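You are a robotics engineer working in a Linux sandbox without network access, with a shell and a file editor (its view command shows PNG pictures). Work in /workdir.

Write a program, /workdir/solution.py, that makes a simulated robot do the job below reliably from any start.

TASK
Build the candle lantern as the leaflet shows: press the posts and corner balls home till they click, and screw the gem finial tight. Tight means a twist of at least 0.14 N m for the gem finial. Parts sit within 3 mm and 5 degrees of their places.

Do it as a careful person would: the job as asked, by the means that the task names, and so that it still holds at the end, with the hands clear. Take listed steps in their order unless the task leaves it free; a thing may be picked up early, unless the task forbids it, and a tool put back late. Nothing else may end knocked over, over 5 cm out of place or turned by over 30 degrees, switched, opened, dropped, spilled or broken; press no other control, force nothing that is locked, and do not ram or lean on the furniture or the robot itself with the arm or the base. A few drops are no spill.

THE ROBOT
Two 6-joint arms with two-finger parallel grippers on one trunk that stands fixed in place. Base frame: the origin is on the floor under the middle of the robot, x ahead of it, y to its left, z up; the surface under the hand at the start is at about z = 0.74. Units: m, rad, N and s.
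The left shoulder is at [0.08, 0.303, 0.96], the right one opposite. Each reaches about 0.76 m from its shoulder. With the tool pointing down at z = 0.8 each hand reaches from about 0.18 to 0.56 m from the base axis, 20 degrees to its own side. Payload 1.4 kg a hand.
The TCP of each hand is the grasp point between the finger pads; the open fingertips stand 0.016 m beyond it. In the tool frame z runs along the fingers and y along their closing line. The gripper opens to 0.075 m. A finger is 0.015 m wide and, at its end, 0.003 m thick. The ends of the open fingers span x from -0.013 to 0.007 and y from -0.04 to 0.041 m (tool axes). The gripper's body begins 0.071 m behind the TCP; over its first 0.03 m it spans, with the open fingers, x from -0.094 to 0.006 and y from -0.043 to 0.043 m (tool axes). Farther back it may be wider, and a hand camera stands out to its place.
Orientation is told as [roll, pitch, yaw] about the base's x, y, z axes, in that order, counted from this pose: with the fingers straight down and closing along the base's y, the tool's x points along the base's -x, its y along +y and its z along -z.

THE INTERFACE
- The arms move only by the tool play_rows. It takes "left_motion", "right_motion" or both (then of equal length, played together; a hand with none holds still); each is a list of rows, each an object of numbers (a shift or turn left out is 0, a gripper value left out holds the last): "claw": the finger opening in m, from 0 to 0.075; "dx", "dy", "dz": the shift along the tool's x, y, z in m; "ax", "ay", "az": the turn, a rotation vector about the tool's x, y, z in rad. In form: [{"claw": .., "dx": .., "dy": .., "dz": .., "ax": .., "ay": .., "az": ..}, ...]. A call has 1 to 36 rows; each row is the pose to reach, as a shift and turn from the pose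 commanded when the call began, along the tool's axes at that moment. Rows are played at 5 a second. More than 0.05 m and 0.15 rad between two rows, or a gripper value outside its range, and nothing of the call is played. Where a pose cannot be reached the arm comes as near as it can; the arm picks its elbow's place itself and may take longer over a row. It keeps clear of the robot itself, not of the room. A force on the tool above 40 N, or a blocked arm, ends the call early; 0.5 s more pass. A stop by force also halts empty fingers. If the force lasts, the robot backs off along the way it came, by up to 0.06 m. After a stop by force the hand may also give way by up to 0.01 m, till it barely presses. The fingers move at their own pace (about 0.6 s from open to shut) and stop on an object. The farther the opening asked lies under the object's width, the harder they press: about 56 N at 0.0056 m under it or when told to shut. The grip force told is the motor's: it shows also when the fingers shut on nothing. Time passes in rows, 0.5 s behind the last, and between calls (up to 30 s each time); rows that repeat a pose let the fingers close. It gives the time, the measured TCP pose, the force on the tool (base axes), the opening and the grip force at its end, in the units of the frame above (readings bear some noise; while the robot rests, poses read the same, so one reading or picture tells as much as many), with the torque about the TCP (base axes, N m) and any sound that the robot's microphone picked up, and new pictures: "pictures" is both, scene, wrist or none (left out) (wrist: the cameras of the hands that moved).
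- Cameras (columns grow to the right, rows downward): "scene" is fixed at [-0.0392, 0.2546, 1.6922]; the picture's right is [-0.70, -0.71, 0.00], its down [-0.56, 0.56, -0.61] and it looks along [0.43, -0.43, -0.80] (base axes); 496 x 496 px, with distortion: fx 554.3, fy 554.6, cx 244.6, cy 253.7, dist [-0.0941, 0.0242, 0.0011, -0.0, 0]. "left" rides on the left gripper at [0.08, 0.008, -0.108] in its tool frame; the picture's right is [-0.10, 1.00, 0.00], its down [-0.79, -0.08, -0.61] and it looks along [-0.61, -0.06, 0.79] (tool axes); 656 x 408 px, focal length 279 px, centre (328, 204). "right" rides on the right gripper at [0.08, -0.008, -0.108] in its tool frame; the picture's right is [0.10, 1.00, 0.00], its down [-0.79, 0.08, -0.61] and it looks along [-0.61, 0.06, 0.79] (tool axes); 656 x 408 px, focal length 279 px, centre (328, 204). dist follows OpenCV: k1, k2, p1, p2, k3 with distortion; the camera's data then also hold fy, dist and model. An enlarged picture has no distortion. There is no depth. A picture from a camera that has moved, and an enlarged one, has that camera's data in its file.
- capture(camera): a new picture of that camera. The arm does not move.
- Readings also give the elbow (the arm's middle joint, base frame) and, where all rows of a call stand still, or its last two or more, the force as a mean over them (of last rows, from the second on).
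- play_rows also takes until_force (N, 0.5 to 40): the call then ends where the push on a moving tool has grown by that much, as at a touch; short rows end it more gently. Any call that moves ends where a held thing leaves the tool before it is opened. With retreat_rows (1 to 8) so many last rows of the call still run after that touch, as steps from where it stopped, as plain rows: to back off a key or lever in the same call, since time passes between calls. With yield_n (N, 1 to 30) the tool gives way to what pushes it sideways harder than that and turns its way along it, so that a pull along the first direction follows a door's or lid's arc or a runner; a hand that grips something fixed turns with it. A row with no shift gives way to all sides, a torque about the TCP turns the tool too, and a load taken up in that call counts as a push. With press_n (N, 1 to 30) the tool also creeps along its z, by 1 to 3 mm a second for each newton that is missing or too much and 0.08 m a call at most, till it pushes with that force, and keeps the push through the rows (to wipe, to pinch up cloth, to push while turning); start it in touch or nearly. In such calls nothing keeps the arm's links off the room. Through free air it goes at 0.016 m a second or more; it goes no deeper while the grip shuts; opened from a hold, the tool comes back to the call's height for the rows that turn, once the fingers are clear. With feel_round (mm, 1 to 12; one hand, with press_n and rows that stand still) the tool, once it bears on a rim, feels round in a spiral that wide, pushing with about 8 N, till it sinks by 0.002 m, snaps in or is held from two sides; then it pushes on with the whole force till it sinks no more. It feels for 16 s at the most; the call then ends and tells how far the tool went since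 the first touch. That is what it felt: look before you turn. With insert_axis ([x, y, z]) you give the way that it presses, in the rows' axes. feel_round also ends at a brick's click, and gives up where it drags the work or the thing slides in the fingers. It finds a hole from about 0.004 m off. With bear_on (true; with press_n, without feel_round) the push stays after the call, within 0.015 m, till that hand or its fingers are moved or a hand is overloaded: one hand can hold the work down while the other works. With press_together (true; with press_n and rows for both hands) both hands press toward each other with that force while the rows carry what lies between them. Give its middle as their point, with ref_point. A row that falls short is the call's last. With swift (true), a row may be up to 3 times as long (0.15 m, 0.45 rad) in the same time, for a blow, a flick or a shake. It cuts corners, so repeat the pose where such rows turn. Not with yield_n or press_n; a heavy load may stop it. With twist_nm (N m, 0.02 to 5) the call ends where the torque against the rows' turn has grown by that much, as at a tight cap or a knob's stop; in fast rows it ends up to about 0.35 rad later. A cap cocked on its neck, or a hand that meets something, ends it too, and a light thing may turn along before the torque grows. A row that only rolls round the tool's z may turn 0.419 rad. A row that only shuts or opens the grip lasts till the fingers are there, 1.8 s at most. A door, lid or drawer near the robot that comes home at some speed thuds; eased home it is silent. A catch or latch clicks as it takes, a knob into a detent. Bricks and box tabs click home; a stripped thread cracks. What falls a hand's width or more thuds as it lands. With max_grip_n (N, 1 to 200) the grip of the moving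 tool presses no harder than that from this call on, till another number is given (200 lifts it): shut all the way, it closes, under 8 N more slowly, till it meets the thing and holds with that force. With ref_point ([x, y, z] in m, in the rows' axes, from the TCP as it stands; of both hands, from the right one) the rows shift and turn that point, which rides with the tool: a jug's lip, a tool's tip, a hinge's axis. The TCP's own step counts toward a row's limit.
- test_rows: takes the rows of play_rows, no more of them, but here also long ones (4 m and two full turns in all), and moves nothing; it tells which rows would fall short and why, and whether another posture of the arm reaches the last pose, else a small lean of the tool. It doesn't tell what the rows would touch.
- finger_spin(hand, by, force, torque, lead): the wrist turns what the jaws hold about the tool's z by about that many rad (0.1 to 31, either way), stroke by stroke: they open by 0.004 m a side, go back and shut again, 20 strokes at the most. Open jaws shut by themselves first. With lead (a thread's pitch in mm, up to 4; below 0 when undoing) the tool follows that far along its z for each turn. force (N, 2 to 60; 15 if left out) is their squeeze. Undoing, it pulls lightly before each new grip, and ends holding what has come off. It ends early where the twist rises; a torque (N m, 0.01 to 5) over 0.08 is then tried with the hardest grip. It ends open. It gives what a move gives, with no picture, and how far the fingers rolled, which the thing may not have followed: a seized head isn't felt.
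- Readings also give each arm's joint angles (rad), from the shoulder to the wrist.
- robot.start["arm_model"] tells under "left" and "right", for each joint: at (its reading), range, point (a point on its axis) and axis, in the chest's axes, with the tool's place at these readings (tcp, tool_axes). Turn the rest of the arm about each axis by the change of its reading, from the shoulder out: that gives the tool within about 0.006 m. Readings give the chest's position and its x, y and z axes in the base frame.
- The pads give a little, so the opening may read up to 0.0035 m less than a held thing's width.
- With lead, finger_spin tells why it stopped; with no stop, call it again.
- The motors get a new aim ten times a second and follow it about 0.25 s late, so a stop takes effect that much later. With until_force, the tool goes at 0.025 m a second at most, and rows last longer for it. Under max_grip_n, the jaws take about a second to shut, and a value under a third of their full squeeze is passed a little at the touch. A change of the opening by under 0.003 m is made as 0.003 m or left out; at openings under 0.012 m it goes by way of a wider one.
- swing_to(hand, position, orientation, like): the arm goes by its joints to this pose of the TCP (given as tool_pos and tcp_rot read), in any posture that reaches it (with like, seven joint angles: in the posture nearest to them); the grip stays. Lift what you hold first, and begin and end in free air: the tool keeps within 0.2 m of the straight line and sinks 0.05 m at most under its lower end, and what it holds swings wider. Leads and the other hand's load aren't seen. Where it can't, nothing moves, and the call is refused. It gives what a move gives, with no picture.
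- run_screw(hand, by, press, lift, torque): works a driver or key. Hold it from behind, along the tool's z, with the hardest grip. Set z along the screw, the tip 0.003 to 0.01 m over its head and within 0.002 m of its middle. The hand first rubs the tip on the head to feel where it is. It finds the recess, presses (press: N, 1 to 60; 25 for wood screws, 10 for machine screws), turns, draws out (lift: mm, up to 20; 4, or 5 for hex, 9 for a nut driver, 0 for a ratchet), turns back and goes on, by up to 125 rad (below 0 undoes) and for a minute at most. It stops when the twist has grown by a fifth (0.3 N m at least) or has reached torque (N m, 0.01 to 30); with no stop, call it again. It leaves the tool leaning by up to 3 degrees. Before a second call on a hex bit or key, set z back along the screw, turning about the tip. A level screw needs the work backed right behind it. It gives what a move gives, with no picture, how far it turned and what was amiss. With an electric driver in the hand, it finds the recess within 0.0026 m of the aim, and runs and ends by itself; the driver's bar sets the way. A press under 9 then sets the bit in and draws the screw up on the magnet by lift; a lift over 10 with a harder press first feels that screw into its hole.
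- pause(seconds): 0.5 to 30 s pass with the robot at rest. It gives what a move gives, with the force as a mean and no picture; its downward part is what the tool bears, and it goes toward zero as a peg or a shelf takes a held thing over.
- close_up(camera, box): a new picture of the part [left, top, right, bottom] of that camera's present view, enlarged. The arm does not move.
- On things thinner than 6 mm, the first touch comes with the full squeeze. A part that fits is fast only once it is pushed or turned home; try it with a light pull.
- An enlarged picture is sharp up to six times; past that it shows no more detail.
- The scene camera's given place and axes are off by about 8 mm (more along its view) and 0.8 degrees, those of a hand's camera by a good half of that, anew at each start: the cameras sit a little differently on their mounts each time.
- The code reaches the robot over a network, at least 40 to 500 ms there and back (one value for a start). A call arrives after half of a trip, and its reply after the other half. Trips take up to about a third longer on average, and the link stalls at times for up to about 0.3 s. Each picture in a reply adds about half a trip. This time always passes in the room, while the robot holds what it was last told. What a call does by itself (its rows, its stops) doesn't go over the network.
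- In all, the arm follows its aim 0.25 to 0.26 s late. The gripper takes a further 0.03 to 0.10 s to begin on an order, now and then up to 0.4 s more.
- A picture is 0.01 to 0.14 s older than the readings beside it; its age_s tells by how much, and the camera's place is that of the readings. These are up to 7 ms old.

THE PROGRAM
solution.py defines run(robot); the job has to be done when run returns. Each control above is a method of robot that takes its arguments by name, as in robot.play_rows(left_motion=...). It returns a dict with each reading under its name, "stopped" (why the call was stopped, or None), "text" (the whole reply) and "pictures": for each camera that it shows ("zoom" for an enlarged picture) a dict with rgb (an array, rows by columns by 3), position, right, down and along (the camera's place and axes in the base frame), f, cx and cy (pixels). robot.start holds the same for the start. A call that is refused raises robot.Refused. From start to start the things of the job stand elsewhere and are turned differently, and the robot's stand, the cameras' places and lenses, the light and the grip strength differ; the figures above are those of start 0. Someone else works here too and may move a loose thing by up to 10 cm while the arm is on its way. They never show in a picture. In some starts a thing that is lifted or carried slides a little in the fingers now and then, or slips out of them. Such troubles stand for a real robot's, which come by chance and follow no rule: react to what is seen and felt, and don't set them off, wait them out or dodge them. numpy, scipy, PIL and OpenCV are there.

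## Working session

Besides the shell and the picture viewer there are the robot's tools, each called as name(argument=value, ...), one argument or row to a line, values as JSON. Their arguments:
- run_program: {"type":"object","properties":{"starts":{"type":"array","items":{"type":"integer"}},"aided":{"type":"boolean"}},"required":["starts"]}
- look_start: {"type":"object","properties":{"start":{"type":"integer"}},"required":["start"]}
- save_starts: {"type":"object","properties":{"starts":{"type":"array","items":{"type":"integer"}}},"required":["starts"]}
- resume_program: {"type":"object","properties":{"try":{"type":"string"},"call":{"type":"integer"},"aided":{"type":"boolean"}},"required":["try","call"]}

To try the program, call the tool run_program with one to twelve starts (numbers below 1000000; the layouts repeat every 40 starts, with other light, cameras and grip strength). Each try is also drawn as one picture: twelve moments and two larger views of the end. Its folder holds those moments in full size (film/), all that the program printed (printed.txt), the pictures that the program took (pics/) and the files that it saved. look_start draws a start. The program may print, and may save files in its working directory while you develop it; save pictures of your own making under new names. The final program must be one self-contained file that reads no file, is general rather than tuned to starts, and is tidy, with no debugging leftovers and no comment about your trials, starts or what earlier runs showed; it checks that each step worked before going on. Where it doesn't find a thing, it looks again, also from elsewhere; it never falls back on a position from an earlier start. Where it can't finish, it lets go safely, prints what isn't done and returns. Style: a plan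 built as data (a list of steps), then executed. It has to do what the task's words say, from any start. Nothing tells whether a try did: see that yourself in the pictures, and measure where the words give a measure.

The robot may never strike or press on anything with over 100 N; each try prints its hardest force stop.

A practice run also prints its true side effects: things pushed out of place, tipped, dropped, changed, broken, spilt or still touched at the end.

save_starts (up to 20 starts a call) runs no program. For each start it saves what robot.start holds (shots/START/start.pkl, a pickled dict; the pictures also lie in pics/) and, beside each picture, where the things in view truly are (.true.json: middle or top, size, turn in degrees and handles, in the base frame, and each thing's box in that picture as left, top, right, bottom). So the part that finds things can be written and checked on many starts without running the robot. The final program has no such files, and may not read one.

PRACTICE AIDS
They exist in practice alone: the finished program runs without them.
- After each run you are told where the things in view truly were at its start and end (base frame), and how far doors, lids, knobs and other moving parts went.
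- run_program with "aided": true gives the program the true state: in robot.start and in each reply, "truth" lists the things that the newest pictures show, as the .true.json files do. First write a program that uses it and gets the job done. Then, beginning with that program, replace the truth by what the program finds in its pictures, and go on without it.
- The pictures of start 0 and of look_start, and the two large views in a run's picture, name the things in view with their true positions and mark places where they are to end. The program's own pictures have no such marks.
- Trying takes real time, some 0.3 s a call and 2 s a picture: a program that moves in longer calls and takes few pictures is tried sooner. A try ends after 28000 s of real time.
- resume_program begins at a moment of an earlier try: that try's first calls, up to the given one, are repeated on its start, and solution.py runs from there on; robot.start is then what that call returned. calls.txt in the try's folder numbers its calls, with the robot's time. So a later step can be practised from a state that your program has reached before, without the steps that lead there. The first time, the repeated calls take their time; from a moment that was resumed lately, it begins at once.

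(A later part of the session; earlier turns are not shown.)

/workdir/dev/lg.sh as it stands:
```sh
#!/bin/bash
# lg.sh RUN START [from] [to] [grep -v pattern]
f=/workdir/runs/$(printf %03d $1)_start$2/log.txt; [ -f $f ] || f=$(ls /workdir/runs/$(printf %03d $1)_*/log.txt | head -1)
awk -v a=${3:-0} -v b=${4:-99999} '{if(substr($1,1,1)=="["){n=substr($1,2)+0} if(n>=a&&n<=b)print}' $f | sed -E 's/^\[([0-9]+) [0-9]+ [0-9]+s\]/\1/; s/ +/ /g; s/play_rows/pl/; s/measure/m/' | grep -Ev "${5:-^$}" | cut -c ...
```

run_program(
  starts=[0,4,6,9,10,12,14,19],
)

```text
start 0: the program ran to its end; ended at 1715 s after 1288 calls; force stops 0; side effects: none; picture: runs/026_start0/film.png
truly, at the start (base frame, m): lantern plinth middle [0.487, -0.206, 0.753], turned -164.0 degrees; mirror pane middle [0.289, 0.076, 0.797], turned -88.0 degrees; lattice pane middle [0.357, 0.078, 0.797], turned -88.0 degrees; lattice pane middle [0.425, 0.081, 0.797], turned -88.0 degrees; lattice pane middle [0.493, 0.084, 0.797], turned -88.0 degrees; candle cup middle [0.275, -0.359, 0.76], turned 64.0 degrees; battery candle middle [0.289, -0.499, 0.781], turned -176.0 degrees; top frame middle [0.437, -0.395, 0.759], turned -15.0 degrees; lantern roof middle [0.483, -0.562, 0.774], turned -90.0 degrees; grooved post middle [0.296, -0.044, 0.808], turned -88.0 degrees; grooved post middle [0.364, -0.041, 0.808], turned -88.0 degrees; grooved post middle [0.432, -0.038, 0.808], turned -88.0 degrees; grooved post middle [0.5, -0.035, 0.808], turned -88.0 degrees; gem finial middle [0.298, -0.585, 0.76], turned -90.0 degrees; corner ball middle [0.246, -0.549, 0.751], turned 23.0 degrees; corner ball middle [0.358, -0.52, 0.758], turned 5.0 degrees
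truly, at the end (base frame, m): lantern plinth middle [0.374, -0.211, 0.753], turned -154.0 degrees; mirror pane middle [0.42, -0.19, 0.809], turned 116.0 degrees; lattice pane middle [0.353, -0.165, 0.809], turned -155.0 degrees; candle cup middle [0.374, -0.212, 0.772], turned 180.0 degrees; top frame middle [0.374, -0.211, 0.871], turned -65.0 degrees; lantern roof middle [0.374, -0.212, 0.895], turned -65.0 degrees; grooved post middle [0.397, -0.144, 0.808], turned 116.0 degrees; grooved post middle [0.441, -0.234, 0.808], turned 116.0 degrees; grooved post middle [0.307, -0.188, 0.808], turned -64.0 degrees; grooved post middle [0.351, -0.278, 0.808], turned -64.0 degrees; gem finial middle [0.374, -0.212, 0.924], turned 3.0 degrees; corner ball middle [0.304, -0.186, 0.885], turned 131.0 degrees; corner ball middle [0.445, -0.236, 0.885], turned -92.0 degrees; corner ball middle [0.349, -0.282, 0.885], turned 168.0 degrees; corner ball middle [0.4, -0.14, 0.885], turned -32.0 degrees; roof board middle [0.408, -0.48, 0.758], turned -90.0 degrees
calls 1288 done 19 863 hole of ball 3 does not show; 939 ball 2 does not go home; 979 ball 1 is not where it should be

start 4: the program ran to its end; ended at 1602 s after 1316 calls; force stops 0; side effects: none; picture: runs/026_start4/film.png
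truly, at the start (base frame, m): lantern plinth middle [0.511, -0.227, 0.753], turned -9.0 degrees; mirror pane middle [0.333, 0.087, 0.797], turned -90.0 degrees; lattice pane middle [0.401, 0.087, 0.797], turned -90.0 degrees; lattice pane middle [0.469, 0.088, 0.797], turned -90.0 degrees; lattice pane middle [0.537, 0.088, 0.797], turned -90.0 degrees; candle cup middle [0.319, -0.394, 0.76], turned -111.0 degrees; battery candle middle [0.294, -0.47, 0.777], turned 43.0 degrees; top frame middle [0.504, -0.415, 0.759], turned -87.0 degrees; lantern roof middle [0.541, -0.55, 0.774], turned -87.0 degrees; grooved post middle [0.335, -0.033, 0.808], turned -90.0 degrees; grooved post middle [0.403, -0.033, 0.808], turned -90.0 degrees; grooved post middle [0.471, -0.032, 0.808], turned -90.0 degrees; grooved post middle [0.539, -0.032, 0.808], turned -90.0 degrees; gem finial middle [0.464, -0.53, 0.76], turned 70.0 degrees; corner ball middle [0.472, -0.591, 0.758], turned -165.0 degrees; corner ball middle [0.272, -0.566, 0.75], turned -1.0 degrees
truly, at the end (base frame, m): lantern plinth middle [0.391, -0.237, 0.753], turned -13.0 degrees; mirror pane middle [0.44, -0.248, 0.809], turned -103.0 degrees; lattice pane middle [0.403, -0.188, 0.809], turned 167.0 degrees; lattice pane middle [0.381, -0.285, 0.809], turned 167.0 degrees; lattice pane middle [0.343, -0.225, 0.809], turned -103.0 degrees; top frame middle [0.392, -0.237, 0.871], turned -13.0 degrees; lantern roof middle [0.392, -0.237, 0.895], turned -103.0 degrees; grooved post middle [0.451, -0.199, 0.808], turned -103.0 degrees; grooved post middle [0.429, -0.297, 0.808], turned 167.0 degrees; grooved post middle [0.354, -0.177, 0.808], turned -103.0 degrees; grooved post middle [0.331, -0.274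, 0.808], turned -103.0 degrees; gem finial middle [0.392, -0.237, 0.924], turned -81.0 degrees; corner ball middle [0.328, -0.276, 0.885], turned 93.0 degrees; corner ball middle [0.431, -0.301, 0.885], turned 168.0 degrees; corner ball middle [0.456, -0.198, 0.885], turned 47.0 degrees; corner ball middle [0.353, -0.173, 0.885], turned -104.0 degrees
calls 1316 done 19 825 hole of ball 2 does not show

start 6: the program ran to its end; ended at 1644 s after 1184 calls; force stops 0; side effects: none; picture: runs/026_start6/film.png
truly, at the start (base frame, m): lantern plinth middle [0.436, -0.208, 0.753], turned 13.0 degrees; mirror pane middle [0.341, 0.069, 0.797], turned -89.0 degrees; lattice pane middle [0.409, 0.071, 0.797], turned -89.0 degrees; lattice pane middle [0.477, 0.072, 0.797], turned -89.0 degrees; lattice pane middle [0.545, 0.073, 0.797], turned -89.0 degrees; candle cup middle [0.344, -0.387, 0.76], turned 77.0 degrees; battery candle middle [0.385, -0.463, 0.781], turned -78.0 degrees; top frame middle [0.504, -0.409, 0.759], turned 22.0 degrees; lantern roof middle [0.527, -0.634, 0.771], turned 98.0 degrees; grooved post middle [0.345, -0.051, 0.808], turned -89.0 degrees; grooved post middle [0.413, -0.049, 0.808], turned -89.0 degrees; grooved post middle [0.481, -0.048, 0.808], turned -89.0 degrees; grooved post middle [0.549, -0.047, 0.808], turned -89.0 degrees; gem finial middle [0.36, -0.549, 0.76], turned -117.0 degrees; corner ball middle [0.428, -0.601, 0.758], turned 139.0 degrees; corner ball middle [0.403, -0.53, 0.758], turned -90.0 degrees
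truly, at the end (base frame, m): lantern plinth middle [0.342, -0.197, 0.753], turned 12.0 degrees; mirror pane middle [0.391, -0.186, 0.809], turned -78.0 degrees; lattice pane middle [0.333, -0.148, 0.809], turned -168.0 degrees; lattice pane middle [0.353, -0.245, 0.809], turned -168.0 degrees; lattice pane middle [0.293, -0.207, 0.809], turned -78.0 degrees; candle cup middle [0.341, -0.197, 0.772], turned 177.0 degrees; top frame middle [0.343, -0.196, 0.871], turned 12.0 degrees; lantern roof middle [0.343, -0.196, 0.895], turned -169.0 degrees; grooved post middle [0.381, -0.138, 0.808], turned -168.0 degrees; grooved post middle [0.401, -0.236, 0.808], turned -168.0 degrees; grooved post middle [0.283, -0.158, 0.808], turned -78.0 degrees; grooved post middle [0.303, -0.256, 0.808], turned -79.0 degrees; gem finial middle [0.343, -0.196, 0.924], turned -98.0 degrees; corner ball middle [0.28, -0.155, 0.885], turned 45.0 degrees; corner ball middle [0.384, -0.134, 0.885], turned -32.0 degrees; corner ball middle [0.405, -0.238, 0.885], turned -78.0 degrees
calls 1184 done 19 67 plinth is not where it should be; 385 left arm did not arrive (None); 386 left arm did not arrive (None); 387 left arm did not arrive (None); 388 left arm did not arrive (None)

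start 9: the program ran to its end; ended at 1989 s after 1200 calls; force stops 0; side effects: none; picture: runs/026_start9/film.png
truly, at the start (base frame, m): lantern plinth middle [0.423, -0.104, 0.753], turned -26.0 degrees; mirror pane middle [0.232, 0.182, 0.797], turned -93.0 degrees; lattice pane middle [0.299, 0.179, 0.797], turned -93.0 degrees; lattice pane middle [0.367, 0.176, 0.797], turned -93.0 degrees; lattice pane middle [0.435, 0.173, 0.797], turned -93.0 degrees; candle cup middle [0.253, -0.295, 0.76], turned -90.0 degrees; battery candle middle [0.283, -0.413, 0.781], turned 155.0 degrees; top frame middle [0.403, -0.325, 0.759], turned -90.0 degrees; lantern roof middle [0.437, -0.493, 0.774], turned 47.0 degrees; grooved post middle [0.228, 0.062, 0.808], turned -93.0 degrees; grooved post middle [0.296, 0.059, 0.808], turned -93.0 degrees; grooved post middle [0.364, 0.056, 0.808], turned -93.0 degrees; grooved post middle [0.432, 0.053, 0.808], turned -93.0 degrees; gem finial middle [0.159, -0.444, 0.752], turned -164.0 degrees; corner ball middle [0.243, -0.506, 0.758], turned 134.0 degrees; corner ball middle [0.196, -0.363, 0.752], turned -41.0 degrees
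truly, at the end (base frame, m): lantern plinth middle [0.306, -0.091, 0.753], turned -38.0 degrees; mirror pane middle [0.345, -0.121, 0.809], turned -128.0 degrees; lattice pane middle [0.276, -0.13, 0.809], turned -38.0 degrees; lattice pane middle [0.266, -0.059, 0.809], turned -128.0 degrees; candle cup middle [0.305, -0.092, 0.772], turned -142.0 degrees; top frame middle [0.306, -0.091, 0.871], turned -38.0 degrees; lantern roof middle [0.306, -0.091, 0.895], turned -38.0 degrees; grooved post middle [0.376, -0.082, 0.808], turned 142.0 degrees; grooved post middle [0.315, -0.161, 0.808], turned -128.0 degrees; grooved post middle [0.236, -0.1, 0.808], turned -128.0 degrees; gem finial middle [0.306, -0.091, 0.924], turned 30.0 degrees; corner ball middle [0.231, -0.099, 0.885], turned -169.0 degrees; corner ball middle [0.315, -0.165, 0.885], turned -91.0 degrees; corner ball middle [0.297, -0.016, 0.885], turned 124.0 degrees; corner ball middle [0.38, -0.082, 0.885], turned -55.0 degrees; roof board middle [0.358, -0.38, 0.758], turned -90.0 degrees
calls 1200 done 19 949 right arm did not arrive (None)

start 10: the program ran to its end; ended at 1379 s after 1047 calls; force stops 0; side effects: none; picture: runs/026_start10/film.png
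truly, at the start (base frame, m): lantern plinth middle [0.312, -0.111, 0.753], turned 157.0 degrees; mirror pane middle [0.247, 0.189, 0.797], turned -93.0 degrees; lattice pane middle [0.315, 0.185, 0.797], turned -93.0 degrees; lattice pane middle [0.383, 0.181, 0.797], turned -93.0 degrees; lattice pane middle [0.451, 0.177, 0.797], turned -93.0 degrees; candle cup middle [0.233, -0.287, 0.76], turned 50.0 degrees; battery candle middle [0.22, -0.383, 0.781], turned 111.0 degrees; top frame middle [0.403, -0.325, 0.759], turned -90.0 degrees; lantern roof middle [0.435, -0.496, 0.774], turned -143.0 degrees; grooved post middle [0.241, 0.069, 0.808], turned -93.0 degrees; grooved post middle [0.309, 0.065, 0.808], turned -93.0 degrees; grooved post middle [0.377, 0.061, 0.808], turned -93.0 degrees; grooved post middle [0.445, 0.057, 0.808], turned -93.0 degrees; gem finial middle [0.16, -0.493, 0.752], turned 122.0 degrees; corner ball middle [0.232, -0.438, 0.758], turned 154.0 degrees; corner ball middle [0.303, -0.43, 0.758], turned -90.0 degrees
truly, at the end (base frame, m): lantern plinth middle [0.313, -0.111, 0.753], turned 156.0 degrees; mirror pane middle [0.359, -0.131, 0.809], turned -114.0 degrees; lattice pane middle [0.333, -0.065, 0.809], turned -23.0 degrees; lattice pane middle [0.293, -0.157, 0.809], turned -23.0 degrees; lattice pane middle [0.268, -0.091, 0.809], turned -114.0 degrees; candle cup middle [0.312, -0.111, 0.772], turned 87.0 degrees; battery candle middle [0.312, -0.111, 0.797], turned -46.0 degrees; top frame middle [0.3, -0.646, 0.751], turned 45.0 degrees; lantern roof middle [0.435, -0.496, 0.774], turned -143.0 degrees; grooved post middle [0.379, -0.085, 0.808], turned 156.0 degrees; grooved post middle [0.339, -0.177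, 0.808], turned 156.0 degrees; grooved post middle [0.288, -0.045, 0.808], turned -114.0 degrees; grooved post middle [0.248, -0.137, 0.808], turned -114.0 degrees; gem finial middle [0.16, -0.493, 0.752], turned 122.0 degrees; corner ball middle [0.232, -0.438, 0.758], turned 154.0 degrees; corner ball middle [0.303, -0.43, 0.758], turned -90.0 degrees
STOP top frame cannot find the plinth
calls 1047 done 11 114 candle is not where it should be; 207 plinth is not where it should be; 790 plinth is not where it should be; 873 cannot find plinth; 958 cannot find plinth; 1037 cannot find plinth

start 12: the program ran to its end; ended at 6120 s after 6058 calls; force stops 0; side effects: none; picture: runs/026_start12/film.png
truly, at the start (base frame, m): lantern plinth middle [0.508, -0.144, 0.753], turned 27.0 degrees; mirror pane middle [0.385, 0.129, 0.797], turned -91.0 degrees; lattice pane middle [0.453, 0.128, 0.797], turned -91.0 degrees; lattice pane middle [0.521, 0.127, 0.797], turned -91.0 degrees; lattice pane middle [0.589, 0.126, 0.797], turned -91.0 degrees; candle cup middle [0.422, -0.301, 0.76], turned 172.0 degrees; battery candle middle [0.373, -0.413, 0.781], turned 53.0 degrees; top frame middle [0.553, -0.375, 0.759], turned -90.0 degrees; lantern roof middle [0.58, -0.624, 0.766], turned -114.0 degrees; grooved post middle [0.385, 0.009, 0.808], turned -91.0 degrees; grooved post middle [0.453, 0.008, 0.808], turned -91.0 degrees; grooved post middle [0.521, 0.007, 0.808], turned -91.0 degrees; grooved post middle [0.589, 0.006, 0.808], turned -91.0 degrees; gem finial middle [0.327, -0.551, 0.753], turned 79.0 degrees; corner ball middle [0.435, -0.534, 0.758], turned 43.0 degrees; corner ball middle [0.453, -0.48, 0.758], turned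 -90.0 degrees
truly, at the end (base frame, m): 
STOP top frame the frame does not go in
calls 6058 done 11 263 right arm did not arrive (stopped in row 7 (; 337 plinth is not where it should be; 403 cannot find plinth; 487 cannot find plinth; 1008 mirror does not go in; 1277 mirror does not go in; 1564 mirror does not go in; 1826 mirror does not go in; 2750 fingers do not get round pane 3; 2765 fingers do not get round pane 3; 3144 right arm did not arrive (stopped in row 10 ; 3144 frame is not where i

start 14: the program ran to its end; ended at 729 s after 658 calls; force stops 0; side effects: none; picture: runs/026_start14/film.png
truly, at the start (base frame, m): lantern plinth middle [0.465, 0.16, 0.753], turned 48.0 degrees; mirror pane middle [0.388, 0.438, 0.797], turned -91.0 degrees; lattice pane middle [0.456, 0.437, 0.797], turned -91.0 degrees; lattice pane middle [0.524, 0.436, 0.797], turned -91.0 degrees; lattice pane middle [0.592, 0.435, 0.797], turned -91.0 degrees; candle cup middle [0.392, -0.004, 0.76], turned 88.0 degrees; battery candle middle [0.311, -0.075, 0.759], turned 94.0 degrees; top frame middle [0.558, -0.058, 0.759], turned 51.0 degrees; lantern roof middle [0.6, -0.215, 0.774], turned -109.0 degrees; grooved post middle [0.388, 0.318, 0.808], turned -91.0 degrees; grooved post middle [0.456, 0.317, 0.808], turned -91.0 degrees; grooved post middle [0.524, 0.316, 0.808], turned -91.0 degrees; grooved post middle [0.592, 0.315, 0.808], turned -91.0 degrees; gem finial middle [0.367, -0.246, 0.76], turned 64.0 degrees; corner ball middle [0.518, -0.211, 0.758], turned 130.0 degrees; corner ball middle [0.432, -0.067, 0.758], turned -73.0 degrees
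truly, at the end (base frame, m): lantern plinth middle [0.395, 0.167, 0.753], turned 59.0 degrees; mirror pane middle [0.438, 0.142, 0.809], turned -121.0 degrees; lattice pane middle [0.42, 0.211, 0.809], turned 149.0 degrees; lattice pane middle [0.369, 0.124, 0.809], turned 150.0 degrees; lattice pane middle [0.592, 0.435, 0.797], turned -91.0 degrees; candle cup middle [0.395, 0.168, 0.772], turned -80.0 degrees; battery candle middle [0.395, 0.169, 0.797], turned 85.0 degrees; top frame middle [0.558, -0.058, 0.759], turned 51.0 degrees; lantern roof middle [0.6, -0.215, 0.774], turned -109.0 degrees; grooved post middle [0.463, 0.185, 0.808], turned 59.0 degrees; grooved post middle [0.412, 0.099, 0.808], turned -121.0 degrees; grooved post middle [0.377, 0.236, 0.808], turned 60.0 degrees; grooved post middle [0.326, 0.15, 0.808], turned -121.0 degrees; gem finial middle [0.367, -0.246, 0.76], turned 64.0 degrees; corner ball middle [0.518, -0.211, 0.758], turned 130.0 degrees; corner ball middle [0.432, -0.067, 0.758], turned -73.0 degrees
STOP front lattice pane no hand can take the pane 3
calls 658 done 10 116 cup is not where it should be; 656 no hand can take pane 3; 656 no hand can take pane 3; 656 no hand can take pane 3; 656 no hand can take pane 3; 656 no hand can take pane 3; 656 no hand can take pane 3; 656 no hand can take pane 3; 656 no hand can take pane 3; 656 no hand can take pane 3; 656 no hand can take pane 3; 656 no hand can take pane 3; 656 no hand can take pane 3

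start 19: the program ran to its end; ended at 1640 s after 1376 calls; force stops 0; side effects: none; picture: runs/026_start19/film.png
truly, at the start (base frame, m): lantern plinth middle [0.404, -0.178, 0.753], turned -88.0 degrees; mirror pane middle [0.279, 0.081, 0.797], turned -90.0 degrees; lattice pane middle [0.347, 0.081, 0.797], turned -90.0 degrees; lattice pane middle [0.415, 0.081, 0.797], turned -90.0 degrees; lattice pane middle [0.483, 0.081, 0.797], turned -90.0 degrees; candle cup middle [0.281, -0.355, 0.758], turned -120.0 degrees; battery candle middle [0.344, -0.663, 0.759], turned -178.0 degrees; top frame middle [0.431, -0.368, 0.759], turned 21.0 degrees; lantern roof middle [0.486, -0.557, 0.774], turned -85.0 degrees; grooved post middle [0.28, -0.039, 0.808], turned -90.0 degrees; grooved post middle [0.348, -0.039, 0.808], turned -90.0 degrees; grooved post middle [0.416, -0.039, 0.808], turned -90.0 degrees; grooved post middle [0.484, -0.039, 0.808], turned -90.0 degrees; gem finial middle [0.306, -0.438, 0.76], turned -16.0 degrees; corner ball middle [0.327, -0.495, 0.758], turned -127.0 degrees; corner ball middle [0.256, -0.506, 0.758], turned -179.0 degrees
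truly, at the end (base frame, m): lantern plinth middle [0.404, -0.177, 0.753], turned -88.0 degrees; mirror pane middle [0.453, -0.176, 0.809], turned -88.0 degrees; lattice pane middle [0.401, -0.128, 0.809], turned -177.0 degrees; lattice pane middle [0.406, -0.227, 0.809], turned -177.0 degrees; lattice pane middle [0.354, -0.18, 0.809], turned -88.0 degrees; candle cup middle [0.404, -0.178, 0.772], turned 19.0 degrees; battery candle middle [0.404, -0.178, 0.797], turned -88.0 degrees; top frame middle [0.404, -0.177, 0.871], turned -178.0 degrees; lantern roof middle [0.404, -0.178, 0.895], turned -88.0 degrees; grooved post middle [0.452, -0.125, 0.808], turned -178.0 degrees; grooved post middle [0.456, -0.225, 0.808], turned 91.0 degrees; grooved post middle [0.352, -0.129, 0.808], turned -88.0 degrees; grooved post middle [0.356, -0.229, 0.808], turned -88.0 degrees; gem finial middle [0.404, -0.178, 0.924], turned -14.0 degrees; corner ball middle [0.349, -0.126, 0.885], turned 96.0 degrees; corner ball middle [0.455, -0.123, 0.885], turned 176.0 degrees
calls 1376 done 19
```

```bash
cd /workdir; for s in 0 4 6 9 10 12 14 19; do echo -n "$s "; grep -h FRONT runs/026_start$s/log.txt | awk '{printf "%d/%d ", $5, $6}' | cut -c1-100; echo; done; W=140 dev/lg.sh 26 10 765 830 'test_rows|FRONT' | head -70
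```

```text
0 201/196 201/189 201/194 199/196 199/196 199/197 199/197 193/204 193/204 193/203 193/204 193/205 

4 260/188 260/188 260/177 249/188 249/190 249/182 249/184 240/192 

6 262/196 262/196 262/198 261/196 261/196 258/200 

9 189/144 189/144 162/168 162/167 162/167 162/166 162/166 

10 169/188 169/183 169/184 169/180 169/179 169/180 169/180 169/180 161/188 161/188 157/192 157/191 157/

12 297/196 297/191 297/197 297/197 297/194 297/194 294/196 294/196 294/195 294/195 290/200 290/199 290/

14 286/192 286/192 285/196 285/195 285/195 285/191 285/190 285/189 285/189 285/189 285/189 281/192 281/

19 208/180 208/171 208/169 190/184 190/182 

765 pl r 10 [157.22 -13.29 -93.41 7.43 55.83 -0.48] F[1. 0. 3.] T[0.03 0.06 0.01] w40.0 
766 m r frame True sup 0.50 seen 0.78 surp 6 moved [-14. 1.8 0.5 -0.1 0. -0.7] z1.7
767 m r right True sup 0.81 seen 1.00 surp 0 moved [-0. -0. 0. -0. 0. -0.] z2.5
768 pl r 3 [ 2.54 13.87 13.38 0.3 0.56 1.43] F[ 4. 0. -1.] T[0.07 0.05 0.03] w40.0 
769 pl r 1 [-0.07 -1.52 0.07 0.69 -0.12 0.01] F[ 4. 0. -1.] T[0. 0.03 0.01] w40.0 
770 m r frame True sup 0.54 seen 0.82 surp 2 moved [-0.4 1.2 0.3 0.1 0. 0.1] z1.6
771 m r right True sup 0.75 seen 1.00 surp 0 moved [ 0. -0. 0. 0. 0. 0.] z2.5
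772 pl r 3 [-1.37 -0.92 18.21 -0.28 0.02 -0.45] F[ 1. -0. 0.] T[ 0.01 0.07 -0.01] w40.0 
773 pl r 1 [ 0.12 1.03 3.47 -0.53 -0.27 -0.22] F[ 1. -0. 4.] T[ 0.04 0.11 -0.01] w40.0 
774 pl r 1 [ 0.07 1.14 2.02 -0.51 -0.18 0.3 ] F[-1. 0. 2.] T[0.07 0.03 0. ] w40.0 
775 pl r 1 [ 0.07 1.02 2.19 -0.33 -0.23 0.19] F[4. 1. 2.] T[-0.04 0.14 -0.02] w40.0 
776 pl r 2 [0. 0. 0. 0. 0. 0.] F[-0. 0. 4.] T[ 0.01 0.16 -0.02] w26.2 
777 pl r 6 [ -1.19 3.26 -34.53 -0.21 0.12 -0.11] F[ 0. -1. -2.] T[-0.04 -0.09 -0.01] w26.2 
778 m r frame True sup 0.56 seen 0.67 surp 0 moved [ 0.1 0.5 -0.6 -0. -0.3 -0.1] z1.5
779 m r frame True sup 0.54 seen 0.67 surp 1 moved [-0.1 -0. 0.1 -0. -0. 0.1] z1.5
779 PLACE costs [0.58 0.64 1.18]
781 pl r 21 [-165.97 160.35 -102.2 1.05 -0.14 112.69] F[-4. -3. -2.] T[ 0. -0.07 0.03] w26.2 
782 m r frame False sup 0.35 seen 0.66 surp -1 moved [ 0. -0. -0. 0. 0. -0.] z1.6
783 m r frame False sup 0.38 seen 0.67 surp -1 moved [0. 0. 0. 0. 0. 0.] z1.6
784 m r plinth False sup 0.10 seen 0.19 surp -1 moved [-0. 0. -0. -0. -0. 0.] z2.2
785 m r post 1 True sup 0.50 seen 0.36 surp 3 moved [-1. -0. 0.1 -0. 0.2 0. ] z4.0
786 m r post 2 None sup 0.00 seen 0.00 surp -1 moved [-0. -0. 0. -0. -0. -0.] z4.1
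787 m r post 3 None sup 0.02 seen 0.06 surp -1 moved [-0. 0. 0. -0. 0. -0.] z4.5
788 m r post 4 False sup 0.02 seen 0.37 surp -1 moved [-0. 0. -0. 0. 0. -0.] z4.5
789 pl r 2 [ 1.38 0.02 -20.36 -0.01 -0.09 -0.02] F[-1. -1. -2.] T[-0.02 0. 0.02] w26.2 
790 pl r 1 [-0. 0. 0. -0. -0. 0.] F[ 0. -1. -1.] T[ 0. -0.02 0.02] w26.2 
790 TROUBLE top frame : the plinth is not where it should be
792 pl r 14 [-100.72 -364.13 -77.59 -3.92 -1.42 28.72] F[-2. 3. -4.] T[-0.09 0. -0.03] w26.2 
793 pl l 30 [ 359.09 -320.17 56. -29.47 8.48 194.79] F[ 1. -6. 2.] T[ 0.03 -0.03 0.04] w10.0 
794 m l rack True sup 0.91 seen 0.44 surp 2 moved [ 1.4 0.2 1.4 -0.1 -0.1 -0. ] z1.0
794 m l tray True sup 0.72 seen 0.43 surp 2 moved [-0.7 -0.1 1.2 -0.1 -0. -0. ] z1.0
795 m l plinth None sup 0.86 seen 0.32 surp -1 moved [ 0. 0. 0. -0. 0. -0.] z2.3
796 examine plinth sup 0.40 seen 0.89 col 0.80 [ 0.32 -0.11 0.75] tilt 0/0
797 examine plinth sup 0.26 seen 0.87 col 0.67 [ 0.32 -0.16 0.77] tilt 0/0
799 pl l 5 [ 15.13 101.11 -8.13 -3.77 7.7 9.08] F[ 0. -2. 1.] T[-0.04 0.05 0.06] w10.0 
800 m l rack True sup 0.83 seen 0.69 surp 1 moved [ 1. 0.5 0.8 -0. -0.1 0.1] z1.0
800 m l tray True sup 0.78 seen 0.55 surp 3 moved [ 1.7 -0.1 1.2 -0.1 -0. 0.2] z1.0
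801 m l plinth None sup 0.68 seen 0.21 surp -1 moved [ 0. -0. 0. 0. -0. -0.] z2.4
802 examine plinth sup 0.41 seen 0.83 col 0.53 [ 0.32 -0.14 0.76] tilt 1/0
803 examine plinth sup 0.11 seen 0.72 col 0.50 [ 0.29 -0.21 0.75] tilt 0/0
804 examine plinth sup 0.17 seen 0.87 col 0.10 [ 0.24 -0.41 0.76] tilt 0/0
806 pl l 25 [ -17.18 -126.66 -0.03 55.29 -7.02 -151.77] F[ 2. -1. 0.] T[ 0.06 0. -0.05] w10.0 
807 m l rack True sup 0.82 seen 0.54 surp 2 moved [ 0.9 1.4 0.7 0.1 -0.1 0. ] z1.0
807 m l tray True sup 0.45 seen 0.56 surp 1 moved [ 0.1 0.1 0.9 -0.1 0. 0. ] z1.0
808 m l plinth None sup 0.88 seen 0.31 surp -1 moved [-0. -0. -0. -0. 0. 0.] z2.7
809 examine plinth sup 0.13 seen 0.88 col 0.70 [ 0.3 -0.11 0.76] tilt 1/0
810 examine plinth sup 0.19 seen 0.89 col 0.70 [ 0.31 -0.15 0.75] tilt 1/0
812 pl l 7 [ 1.64 -112.94 -12.73 -2.7 -20.25 26.15] F[-5. 8. -4.] T[-0.05 0. 0.03] w10.0 
813 m l rack True sup 0.80 seen 0.70 surp 1 moved [ 0.5 -0.2 0.5 0. -0. -0.1] z1.0
813 m l tray True sup 0.72 seen 0.83 surp 3 moved [-2. -0.2 0.3 0.1 -0. -0.2] z1.0
814 m l plinth None sup 0.83 seen 0.32 surp -1 moved [-0. 0. 0. 0. 0. -0.] z3.4
815 examine plinth sup 0.35 seen 0.86 col 0.57 [ 0.32 -0.11 0.76] tilt 0/0
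816 examine plinth sup 0.23 seen 0.81 col 0.50 [ 0.34 -0.14 0.76] tilt 0/0
818 pl l 18 [-94.45 128.46 23.29 -6.89 13.92 113.15] F[-2. 2. -1.] T[-0.1 0.02 0.03] w10.0 
819 m l rack True sup 0.89 seen 0.78 surp 0 moved [ 0.4 0.5 0.3 0. -0.1 0.1] z1.0
819 m l tray True sup 0.75 seen 0.48 surp 11 moved [ 9. -0.3 0.7 -0.1 -0. 0.2] z1.0
820 m l plinth None sup 0.77 seen 0.18 surp -1 moved [-0. 0. 0. 0. -0. 0.] z3.1
822 pl l 8 [-192.32 -76.31 -37.32 -5.21 0.46 29.45] F[-0. 1. -1.] T[-0.02 0. -0.02] w10.0 
823 m l rack True sup 0.85 seen 0.27 surp 2 moved [ 0.3 -0.9 1. -0.2 0. -0. ] z1.0
823 m l tray True sup 0.90 seen 0.28 surp 8 moved [-8.6 0.2 -0.6 0.1 0. -0. ] z1.0
824 examine plinth sup 0.45 seen 0.59 col 0.76 [ 0.32 -0.11 0.75] tilt 0/0
826 pl l 25 [ 166.56 -124.86 21.37 18.12 -9.18 -160.27] F[-4. 1. -2.] T[-0.03 -0.04 -0.04] w10.0 
827 m l rack True sup 0.85 seen 0.70 surp 1 moved [ 1.1 0.5 0.3 0. -0.1 0.1] z1.0
827 m l tray True sup 0.55 seen 0.47 surp 14 moved [21.6 0.2 0.6 -0. 0. -0.1] z1.0
828 m l plinth None sup 0.85 seen 0.31 surp -1 moved [ 0. 0. 0. -0. -0. 0.] z2.4
829 examine plinth sup 0.38 seen 0.89 col 0.80 [ 0.32 -0.11 0.75] tilt 0/0
830 examine plinth sup 0.22 seen 0.66 col 0.62 [ 0.29 -0.19 0.75] tilt 0/0
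```

View /workdir/runs/026_start0/film.png

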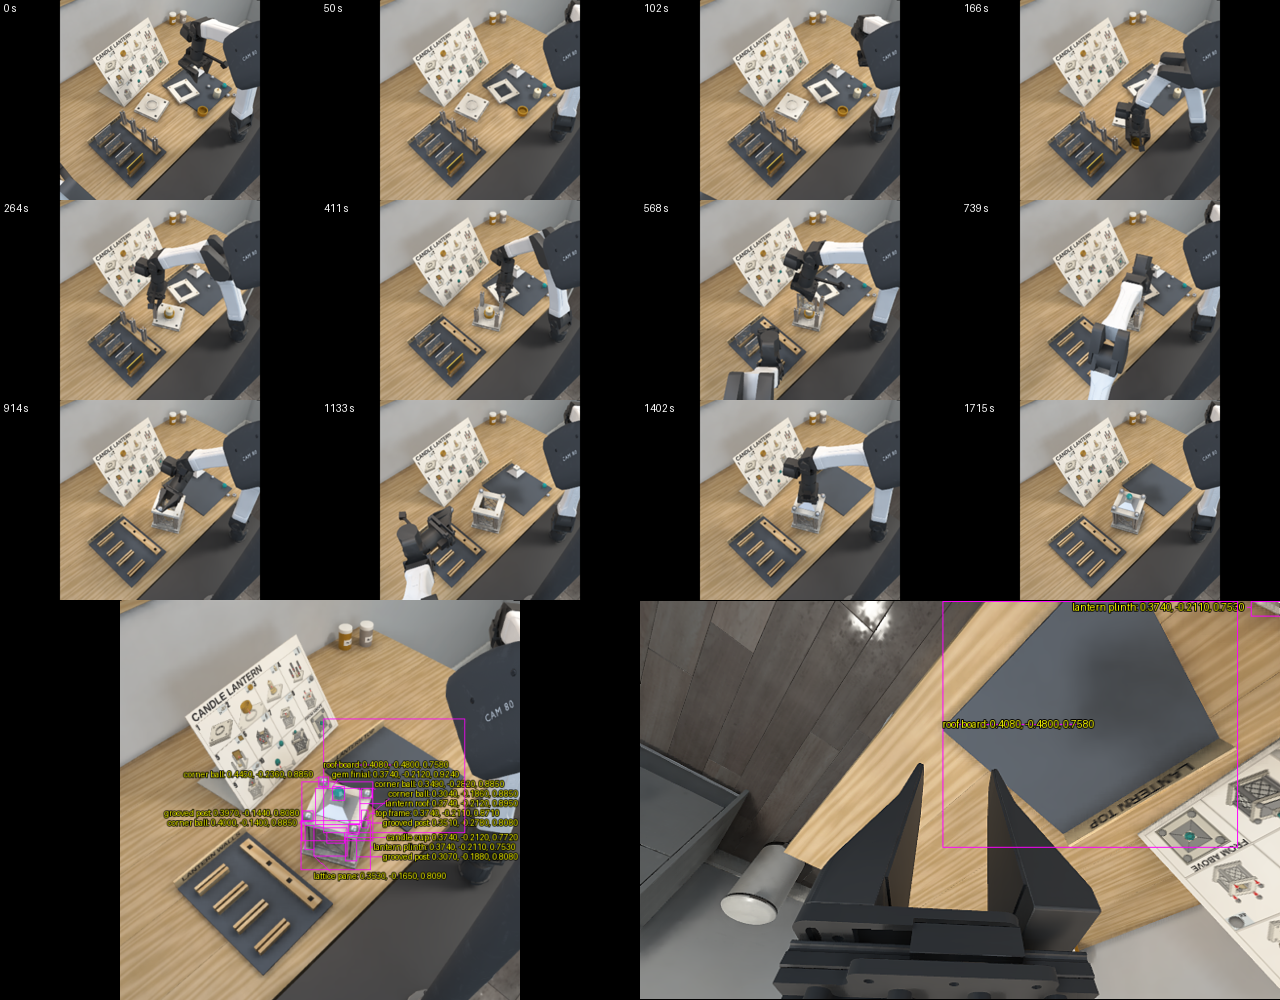

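```bash
cd /workdir; cat dev/ov.py | head -20; python dev/ov.py 26:10 3 0.8 766_frame 778_frame 782_frame 784_plinth 785_post1 788_post4 795_plinth 113_candle 205_plinth; ls runs/026_start10/o | awk -F_ '$1>=108 && $1<=116 || $1>=198 && $1<=208' | tr '\n' ' '
```

```text
import sys,glob,cv2,numpy as np
# ov.py RUN cols scale prefixes...
run=glob.glob('/workdir/runs/%03d_*%s'%(int(sys.argv[1].split(':')[0]),'start'+sys.argv[1].split(':')[1] if ':' in sys.argv[1] else ''))[0];cols=int(sys.argv[2]);z=float(sys.argv[3]);ims=[]
for a in sys.argv[4:]:
    n,_,name=a.partition('_')
    fs=sorted(glob.glob(f'{run}/o/{int(n):04d}_{name}*.jpg')) if n.isdigit() else sorted(glob.glob(f'{run}/{a}'))
    ims+=[cv2.resize(cv2.imread(f),None,fx=z,fy=z,interpolation=cv2.INTER_AREA) for f in fs]
h=max(i.shape[0] for i in ims);w=max(i.shape[1] for i in ims);ims=[cv2.copyMakeBorder(i,0,h-i.shape[0],0,w-i.shape[1],0) for i in ims]
while len(ims)%cols:ims.append(ims[0]*0)
cv2.imwrite('/workdir/tmp/a.png',np.vstack([np.hstack(ims[i:i+cols]) for i in range(0,len(ims),cols)]))
0109_candle.jpg 0110_cup.jpg 0113_cup.jpg 0114_candle.jpg 0200_post2.jpg 0201_post2.jpg 0204_post2.jpg 0205_plinth.jpg 
```

View /workdir/tmp/a.png

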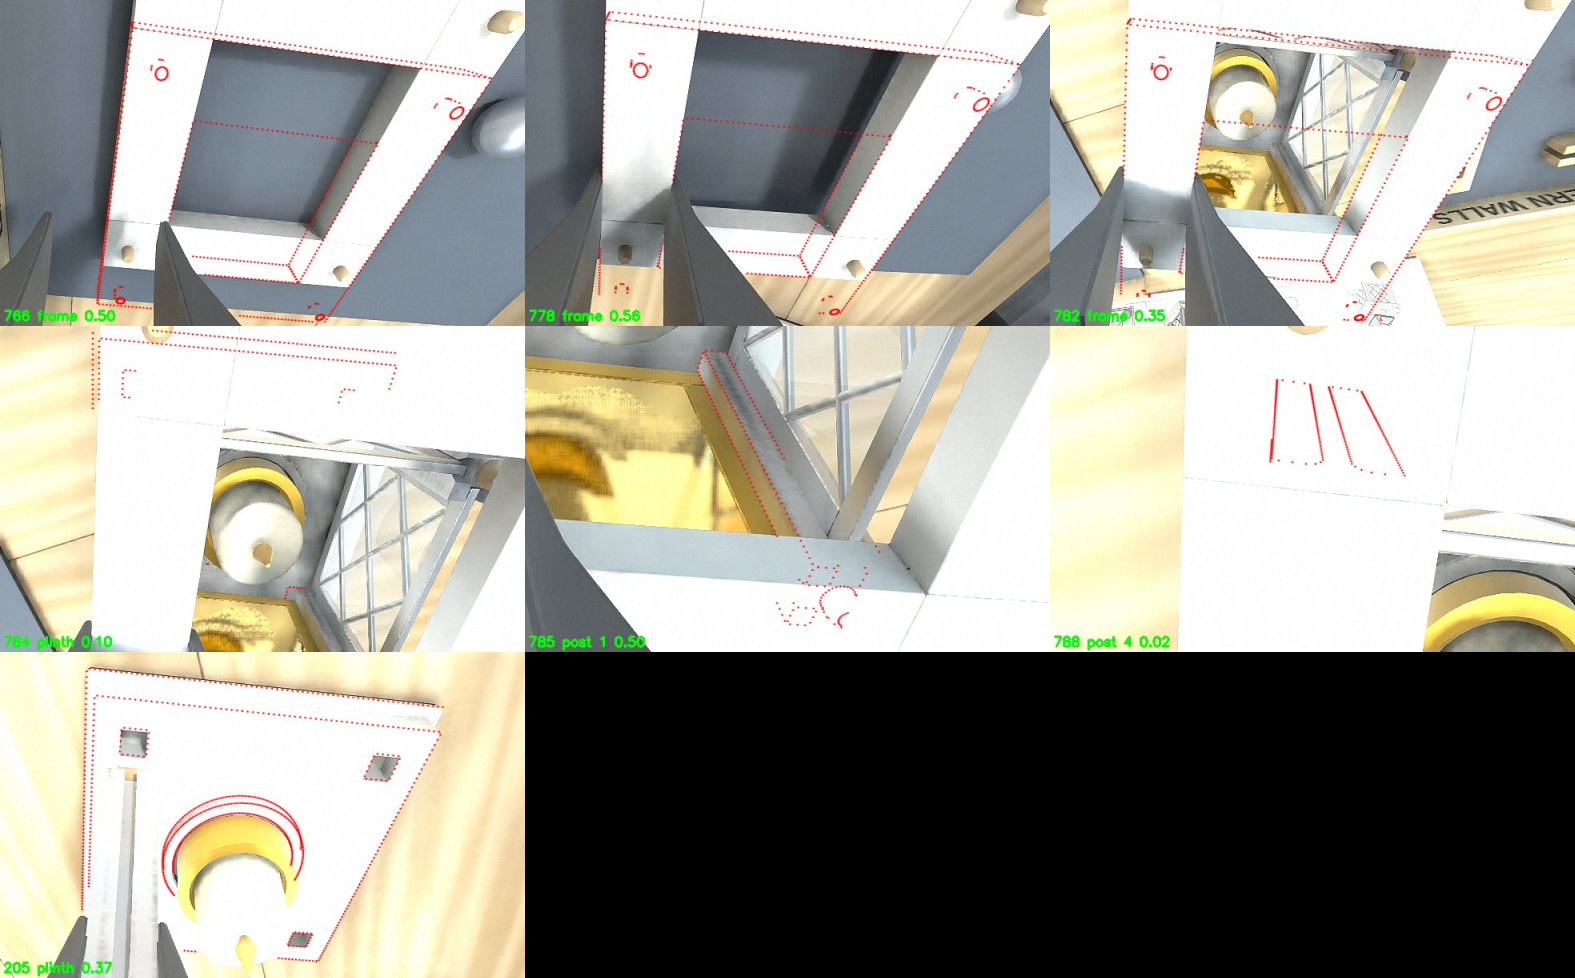

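```bash
cd /workdir; W=130 dev/lg.sh 26 10 | grep -E "examine frame| m [lr] frame" | head -4; echo; W=135 dev/lg.sh 26 12 245 345 'test_rows|FRONT| m [lr] (right|left)' | head -90
```

```text
10 examine frame sup 0.93 seen 0.89 col 0.97 [ 0.41 -0.33 0.76] tilt 0/0
766 m r frame True sup 0.50 seen 0.78 surp 6 moved [-14. 1.8 0.5 -0.1 0. -0.7] z1.7
770 m r frame True sup 0.54 seen 0.82 surp 2 moved [-0.4 1.2 0.3 0.1 0. 0.1] z1.6
778 m r frame True sup 0.56 seen 0.67 surp 0 moved [ 0.1 0.5 -0.6 -0. -0.3 -0.1] z1.5

245 m l plinth True sup 0.68 seen 0.37 surp 4 moved [ 1.3 1.4 1.1 0.1 -0. 0.1] z2.7
246 m l post 3 True sup 0.82 seen 0.70 surp 2 moved [ 1.2 -1.5 -0.5 -0.2 -0.3 0.3] z2.3
246 SEATED [np.True_] [ 1.09 -1.07 -0.25 -0.24 -0.32 0.3 ]
247 pl l 25 [ 471.39 -66.82 -475.39 -39.17 18.25 -134.24] F[-1. -0. -0.] T[ 0.04 -0.02 0.01] w25.1 
249 pl r 15 [260.61 311.55 94.44 0.68 0.55 8.5 ] F[1. 1. 0.] T[-0.01 0.02 0.07] w6.2 
250 m r plinth True sup 0.84 seen 0.51 surp 1 moved [ 0.5 -0.3 -0. 0. -0. 0.2] z2.2
251 m r post 3 True sup 0.86 seen 0.83 surp 5 moved [-0.5 -0.4 0.6 0. 0.1 -0.2] z4.2
252 pl r 4 [ 2.07 0.37 14.28 -0.16 -0.06 0.06] F[5. 0. 1.] T[-0.02 0.08 0.08] w6.2 
253 pl r 4 [-0.71 -0.2 -0.1 0.83 -0.08 -0.33] F[-2. -2. 0.] T[ 0.03 0.05 -0.04] w6.2 
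254 pl r 3 [-0.03 0.04 4.13 -0.14 -0.07 0.08] F[ 0. -0. 1.] T[0.02 0.02 0.01] w6.2 
255 pl r 4 [-0.72 -0.4 0.01 -0.03 0.04 0.08] F[-0. 1. 1.] T[ 0. 0.04 -0.01] w6.2 
256 m r plinth True sup 0.84 seen 0.49 surp 0 moved [ 0.5 -0.3 -0.1 0. -0. -0.1] z2.1
257 m r post 3 True sup 0.85 seen 0.80 surp 1 moved [-0.1 -0. 0.4 0. 0. -0.1] z3.9
258 pl r 3 [-0.55 -0.21 10.32 0. 0.02 -0.13] F[-2. -2. 1.] T[-0.01 0.06 0.02] w6.2 
259 pl r 4 [-1.19 0.72 -0.05 0.13 0.01 0.03] F[-5. -3. -0.] T[ 0.05 -0.02 0.05] w6.2 
260 pl r 2 [-0.32 0.2 8.09 0.02 0.18 0.13] F[0. 0. 2.] T[-0.05 0. -0.02] w6.5 
261 pl r 13 [-1.73 -0.28 1.03 0.56 -0.36 0.11] F[2. 1. 0.] T[ 0.03 -0.02 -0.01] w7.3 {'heard': 'snap'}
261 POKED 26 [ 1.67 -2.56 -6.42] True
262 pl r 6 [ -1.11 0.01 -28.26 0.38 0.13 0.16] F[ 2. -0. -4.] T[ 0.06 0. -0.01] w7.0 
262 CHECKPOINT near right post
263 pl r 15 [-300.4 -271.85 -93. -3.02 -0.1 -8.88] F[1. 0. 1.] T[ 0.01 -0.01 0.02] w5.9 {'stopped': 'stopped in row 7 (right hand): the
263 TEXT stopped in row 7 (right hand): the held thing left the tool; the commanded pose is now the md one
263 TROUBLE near right post : the right arm did not arrive (stopped in row 7 (right hand): the held thing left the tool; the commanded 
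264 pl r 9 [-108.68 -214.91 -55.46 -0.15 -0.84 -4.98] F[-2. 4. -1.] T[-0.05 -0.02 -0.02] w5.9 
265 FETCH post 4 left cost 4.3 tilt 48 [-7.28 0. 81.87]
266 pl l 23 [ 198.33 -592.25 128.66 18.91 -48.3 49.89] F[-0. -0. 2.] T[ 0.05 0.06 -0.06] w31.3 
267 m l rack True sup 0.83 seen 0.14 surp 1 moved [-0.9 1.8 -1.2 0.1 0.3 0.1] z1.0
268 m l post 4 True sup 0.74 seen 0.71 surp 1 moved [ 0.2 0. -0.9 0.1 0.4 0.2] z2.2
270 pl l 3 [ 7.17 1.96 18.05 -0.68 0.93 -0.04] F[-8. 5. -1.] T[-0.05 -0.02 -0.03] w31.3 
271 pl l 1 [-2.24 0.01 2.39 0.35 -0.17 -0.19] F[-3. 2. -1.] T[0.02 0.02 0.06] w31.3 
272 pl l 1 [-0.15 -2.36 -0.07 0.05 -0.1 0.18] F[-2. 2. -0.] T[0.03 0. 0.01] w31.3 
273 m l post 4 True sup 0.70 seen 0.64 surp 1 moved [-0.1 0.6 -0.8 0.1 -0.2 -0.1] z2.1
275 pl l 4 [-2.51 -2. 29.74 0.06 -0.08 0.29] F[ 6. -4. -1.] T[ 0.03 0.05 -0.03] w31.3 
276 pl l 1 [ 0.11 1.36 0.09 0.19 -0.01 -0.03] F[ 6. -6. -1.] T[0.04 0.05 0.06] w31.3 
277 pl l 2 [0. 0. 0. 0. 0. 0.] F[-2. 0. -0.] T[-0.01 -0.08 0.03] w17.3 
278 pl l 6 [-22.65 2.05 -22.34 0.28 -0.04 0.31] F[ 0. 1. -0.] T[-0.05 -0.05 0.03] w17.3 
279 m l post 4 True sup 0.69 seen 0.61 surp 1 moved [ 1.2 0.6 -0.9 0.5 -0.3 0.3] z1.8
280 m l post 4 True sup 0.70 seen 0.62 surp 0 moved [ 0.2 -0. -0.1 -0. -0.2 -0. ] z1.8
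280 PLACE costs [ 2.25 1000001.64 1000001.64]
282 pl l 21 [ 163.79 -242.86 -193.92 63.46 -2.02 57.98] F[-4. 6. -1.] T[ 0.02 -0.02 -0.01] w17.3 
283 m l post 4 True sup 0.69 seen 0.36 surp 6 moved [-0.1 2. -0.2 1.8 0.1 -0. ] z1.8
284 m l plinth None sup 0.07 seen 0.03 surp -1 moved [ 0. -0. 0. -0. 0. 0.] z1.2
284 ALIGN [ 0.88 5.5 24.19 1.85 -0.62 -0.25]
285 pl l 4 [10.91 -0.65 14.75 0.27 -2.03 -0.75] F[ 3. -6. 0.] T[0.09 0.04 0. ] w17.3 
286 pl l 4 [ 1.95 -1.13 -2.31 0.54 0.49 -0.19] F[ 1. -1. 0.] T[ 0.07 -0.03 0.01] w17.3 
287 pl l 4 [ 0.31 -1.31 -0.2 0.31 -0.24 0.28] F[ 0. -1. 1.] T[0.08 0.05 0.02] w17.3 
288 pl l 4 [-0.27 -0.77 0.17 -0.09 0.27 -0.04] F[ 0. -1. 0.] T[ 0.02 0.01 -0.01] w17.3 
289 m l post 4 True sup 0.56 seen 0.16 surp 2 moved [-0. 1.1 -0. 1.1 0. -0. ] z1.8
290 m l plinth None sup 0.14 seen 0.12 surp -1 moved [ 0. -0. -0. 0. -0. 0.] z1.1
290 ALIGN [-1.14 1.83 8.41 1.21 0.21 -0.04]
291 pl l 4 [ 2.01 0.05 1.72 -0.18 -1.32 0.01] F[ 5. -7. -0.] T[0.09 0.06 0.03] w17.3 
292 pl l 4 [ 0.4 -0.42 -0.52 0.12 0.16 -0.37] F[ 1. -1. 1.] T[ 0.02 0.01 -0.01] w17.3 
293 pl l 4 [-0.37 0.1 0.54 0.19 -0.34 0.06] F[ 0. -1. 0.] T[ 0.07 -0.01 0.04] w17.3 
294 m l post 4 None sup 0.59 seen 0.11 surp -1 moved [-0. -0. 0. 0. 0. -0.] z1.8
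295 m l post 4 None sup 0.62 seen 0.08 surp -1 moved [-0. 0. 0. 0. 0. -0.] z1.8
296 m l plinth None sup 0.11 seen 0.06 surp -1 moved [ 0. 0. 0. -0. 0. 0.] z1.0
296 ALIGN [-0.34 -0.27 5.77 -0.31 0.07 0.11]
297 pl l 3 [10.88 -0.32 9.62 0.03 0.18 0.04] F[1. 0. 3.] T[ 0.18 -0.02 0.03] w17.3 
298 pl l 13 [-5.52 -0.26 -5.1 -0. -0.32 -0.03] F[-1. 3. -0.] T[-0.07 -0.05 0. ] w17.3 
298 DOWN [ 0.31 -2.87 12. -1.3 -0.14 -0.19]
299 m l post 4 None sup 0.00 seen 0.00 surp -1 moved [ 0. -0. 0. -0. 0. 0.] z1.8
300 m l post 4 None sup 0.00 seen 0.00 surp -1 moved [ 0. 0. -0. 0. -0. -0.] z1.8
301 m l plinth None sup 0.30 seen 0.02 surp -1 moved [ 0. 0. 0. 0. 0. -0.] z1.0
302 pl l 3 [-10.39 0.13 -8.97 0. 0.3 0.04] F[-1. 1. -2.] T[-0.07 -0.02 0.06] w17.3 
303 m l post 4 None sup 0.61 seen 0.07 surp -1 moved [ 0. -0. -0. 0. 0. -0.] z1.8
304 m l post 4 None sup 0.63 seen 0.07 surp -1 moved [-0. 0. 0. 0. -0. -0.] z1.8
305 m l plinth None sup 0.13 seen 0.11 surp -1 moved [-0. 0. -0. 0. 0. 0.] z1.1
305 ALIGN [-1.53 1.13 4.99 -0.26 0.37 -0.08]
306 pl l 5 [-2.24 0.18 0.2 -0.36 0.17 0.16] F[1. 0. 0.] T[ 0.04 0.03 -0.01] w17.3 
307 pl l 3 [4.62 0.01 4.29 0.11 0.11 0.12] F[-6. 9. 1.] T[-0.05 -0.03 0.09] w17.3 
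308 pl l 4 [ 0.56 0.11 -0.63 0.05 0.05 -0.03] F[ 2. -3. 1.] T[ 0.1 0.01 -0.03] w17.3 
309 pl l 4 [ 0.23 0.52 -0.15 -0.09 -0.23 0.06] F[-1. 4. 1.] T[ 0.05 -0.03 0.06] w17.3 
310 m l post 4 None sup 0.64 seen 0.09 surp -1 moved [ 0. -0. 0. 0. 0. -0.] z1.8
311 m l post 4 None sup 0.64 seen 0.09 surp -1 moved [-0. 0. 0. 0. -0. -0.] z1.8
312 m l plinth None sup 0.19 seen 0.03 surp -1 moved [-0. -0. 0. 0. -0. -0.] z1.0
312 ALIGN [-0.98 -0.58 6.31 -0.18 -0.06 0.1 ]
313 pl l 4 [ 0.19 0.22 -0.46 0.11 0.05 -0.03] F[-0. 0. 1.] T[0.04 0. 0.07] w17.3 
314 m l post 4 True sup 0.65 seen 0.13 surp 1 moved [-0.5 -9.2 1.1 -0.6 0.2 -0.9] z1.8
315 m l plinth None sup 0.28 seen 0.04 surp -1 moved [ 0. 0. -0. -0. 0. 0.] z1.0
315 ALIGN [-0.87 -9.34 7.98 -0.78 0.27 -0.79]
316 pl l 5 [ 7.01 -0.05 -5.29 -0.73 0.67 -0.34] F[ 1. -1. 0.] T[0.04 0.02 0.01] w17.3 
317 pl l 4 [ 0.72 0.87 -0.91 -0.35 0.22 -0.4 ] F[ 2. -2. -0.] T[ 0.02 0.04 -0.04] w17.3 
318 pl l 4 [-0.59 1.18 1.06 -0.34 -0.69 0.03] F[ 1. -1. 2.] T[ 0.08 0.04 -0.08] w17.3 
319 pl l 4 [-0.06 1.19 0.04 -0.12 -0. 0.06] F[ 1. -2. 0.] T[ 0.07 0.01 -0.05] w17.3 
320 m l post 4 None sup 0.69 seen 0.07 surp -1 moved [ 0. -0. 0. -0. 0. -0.] z1.9
321 m l post 4 None sup 0.54 seen 0.07 surp -1 moved [ 0. 0. -0. 0. -0. 0.] z1.9
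322 m l plinth None sup 0.17 seen 0.11 surp -1 moved [ 0. 0. 0. 0. -0. 0.] z1.2
322 ALIGN [-0.61 0.32 4.7 -0.21 0.1 0.17]
323 pl l 3 [ 9.57 -0.37 9.22 0.08 0.12 0.13] F[-1. 1. 5.] T[ 0.27 0.02 -0.02] w17.3 
324 pl l 13 [-5.75 -0.5 -5.66 -0.06 -0.24 -0.12] F[-3. 5. 0.] T[-0.06 -0.02 -0.05] w17.3 
```

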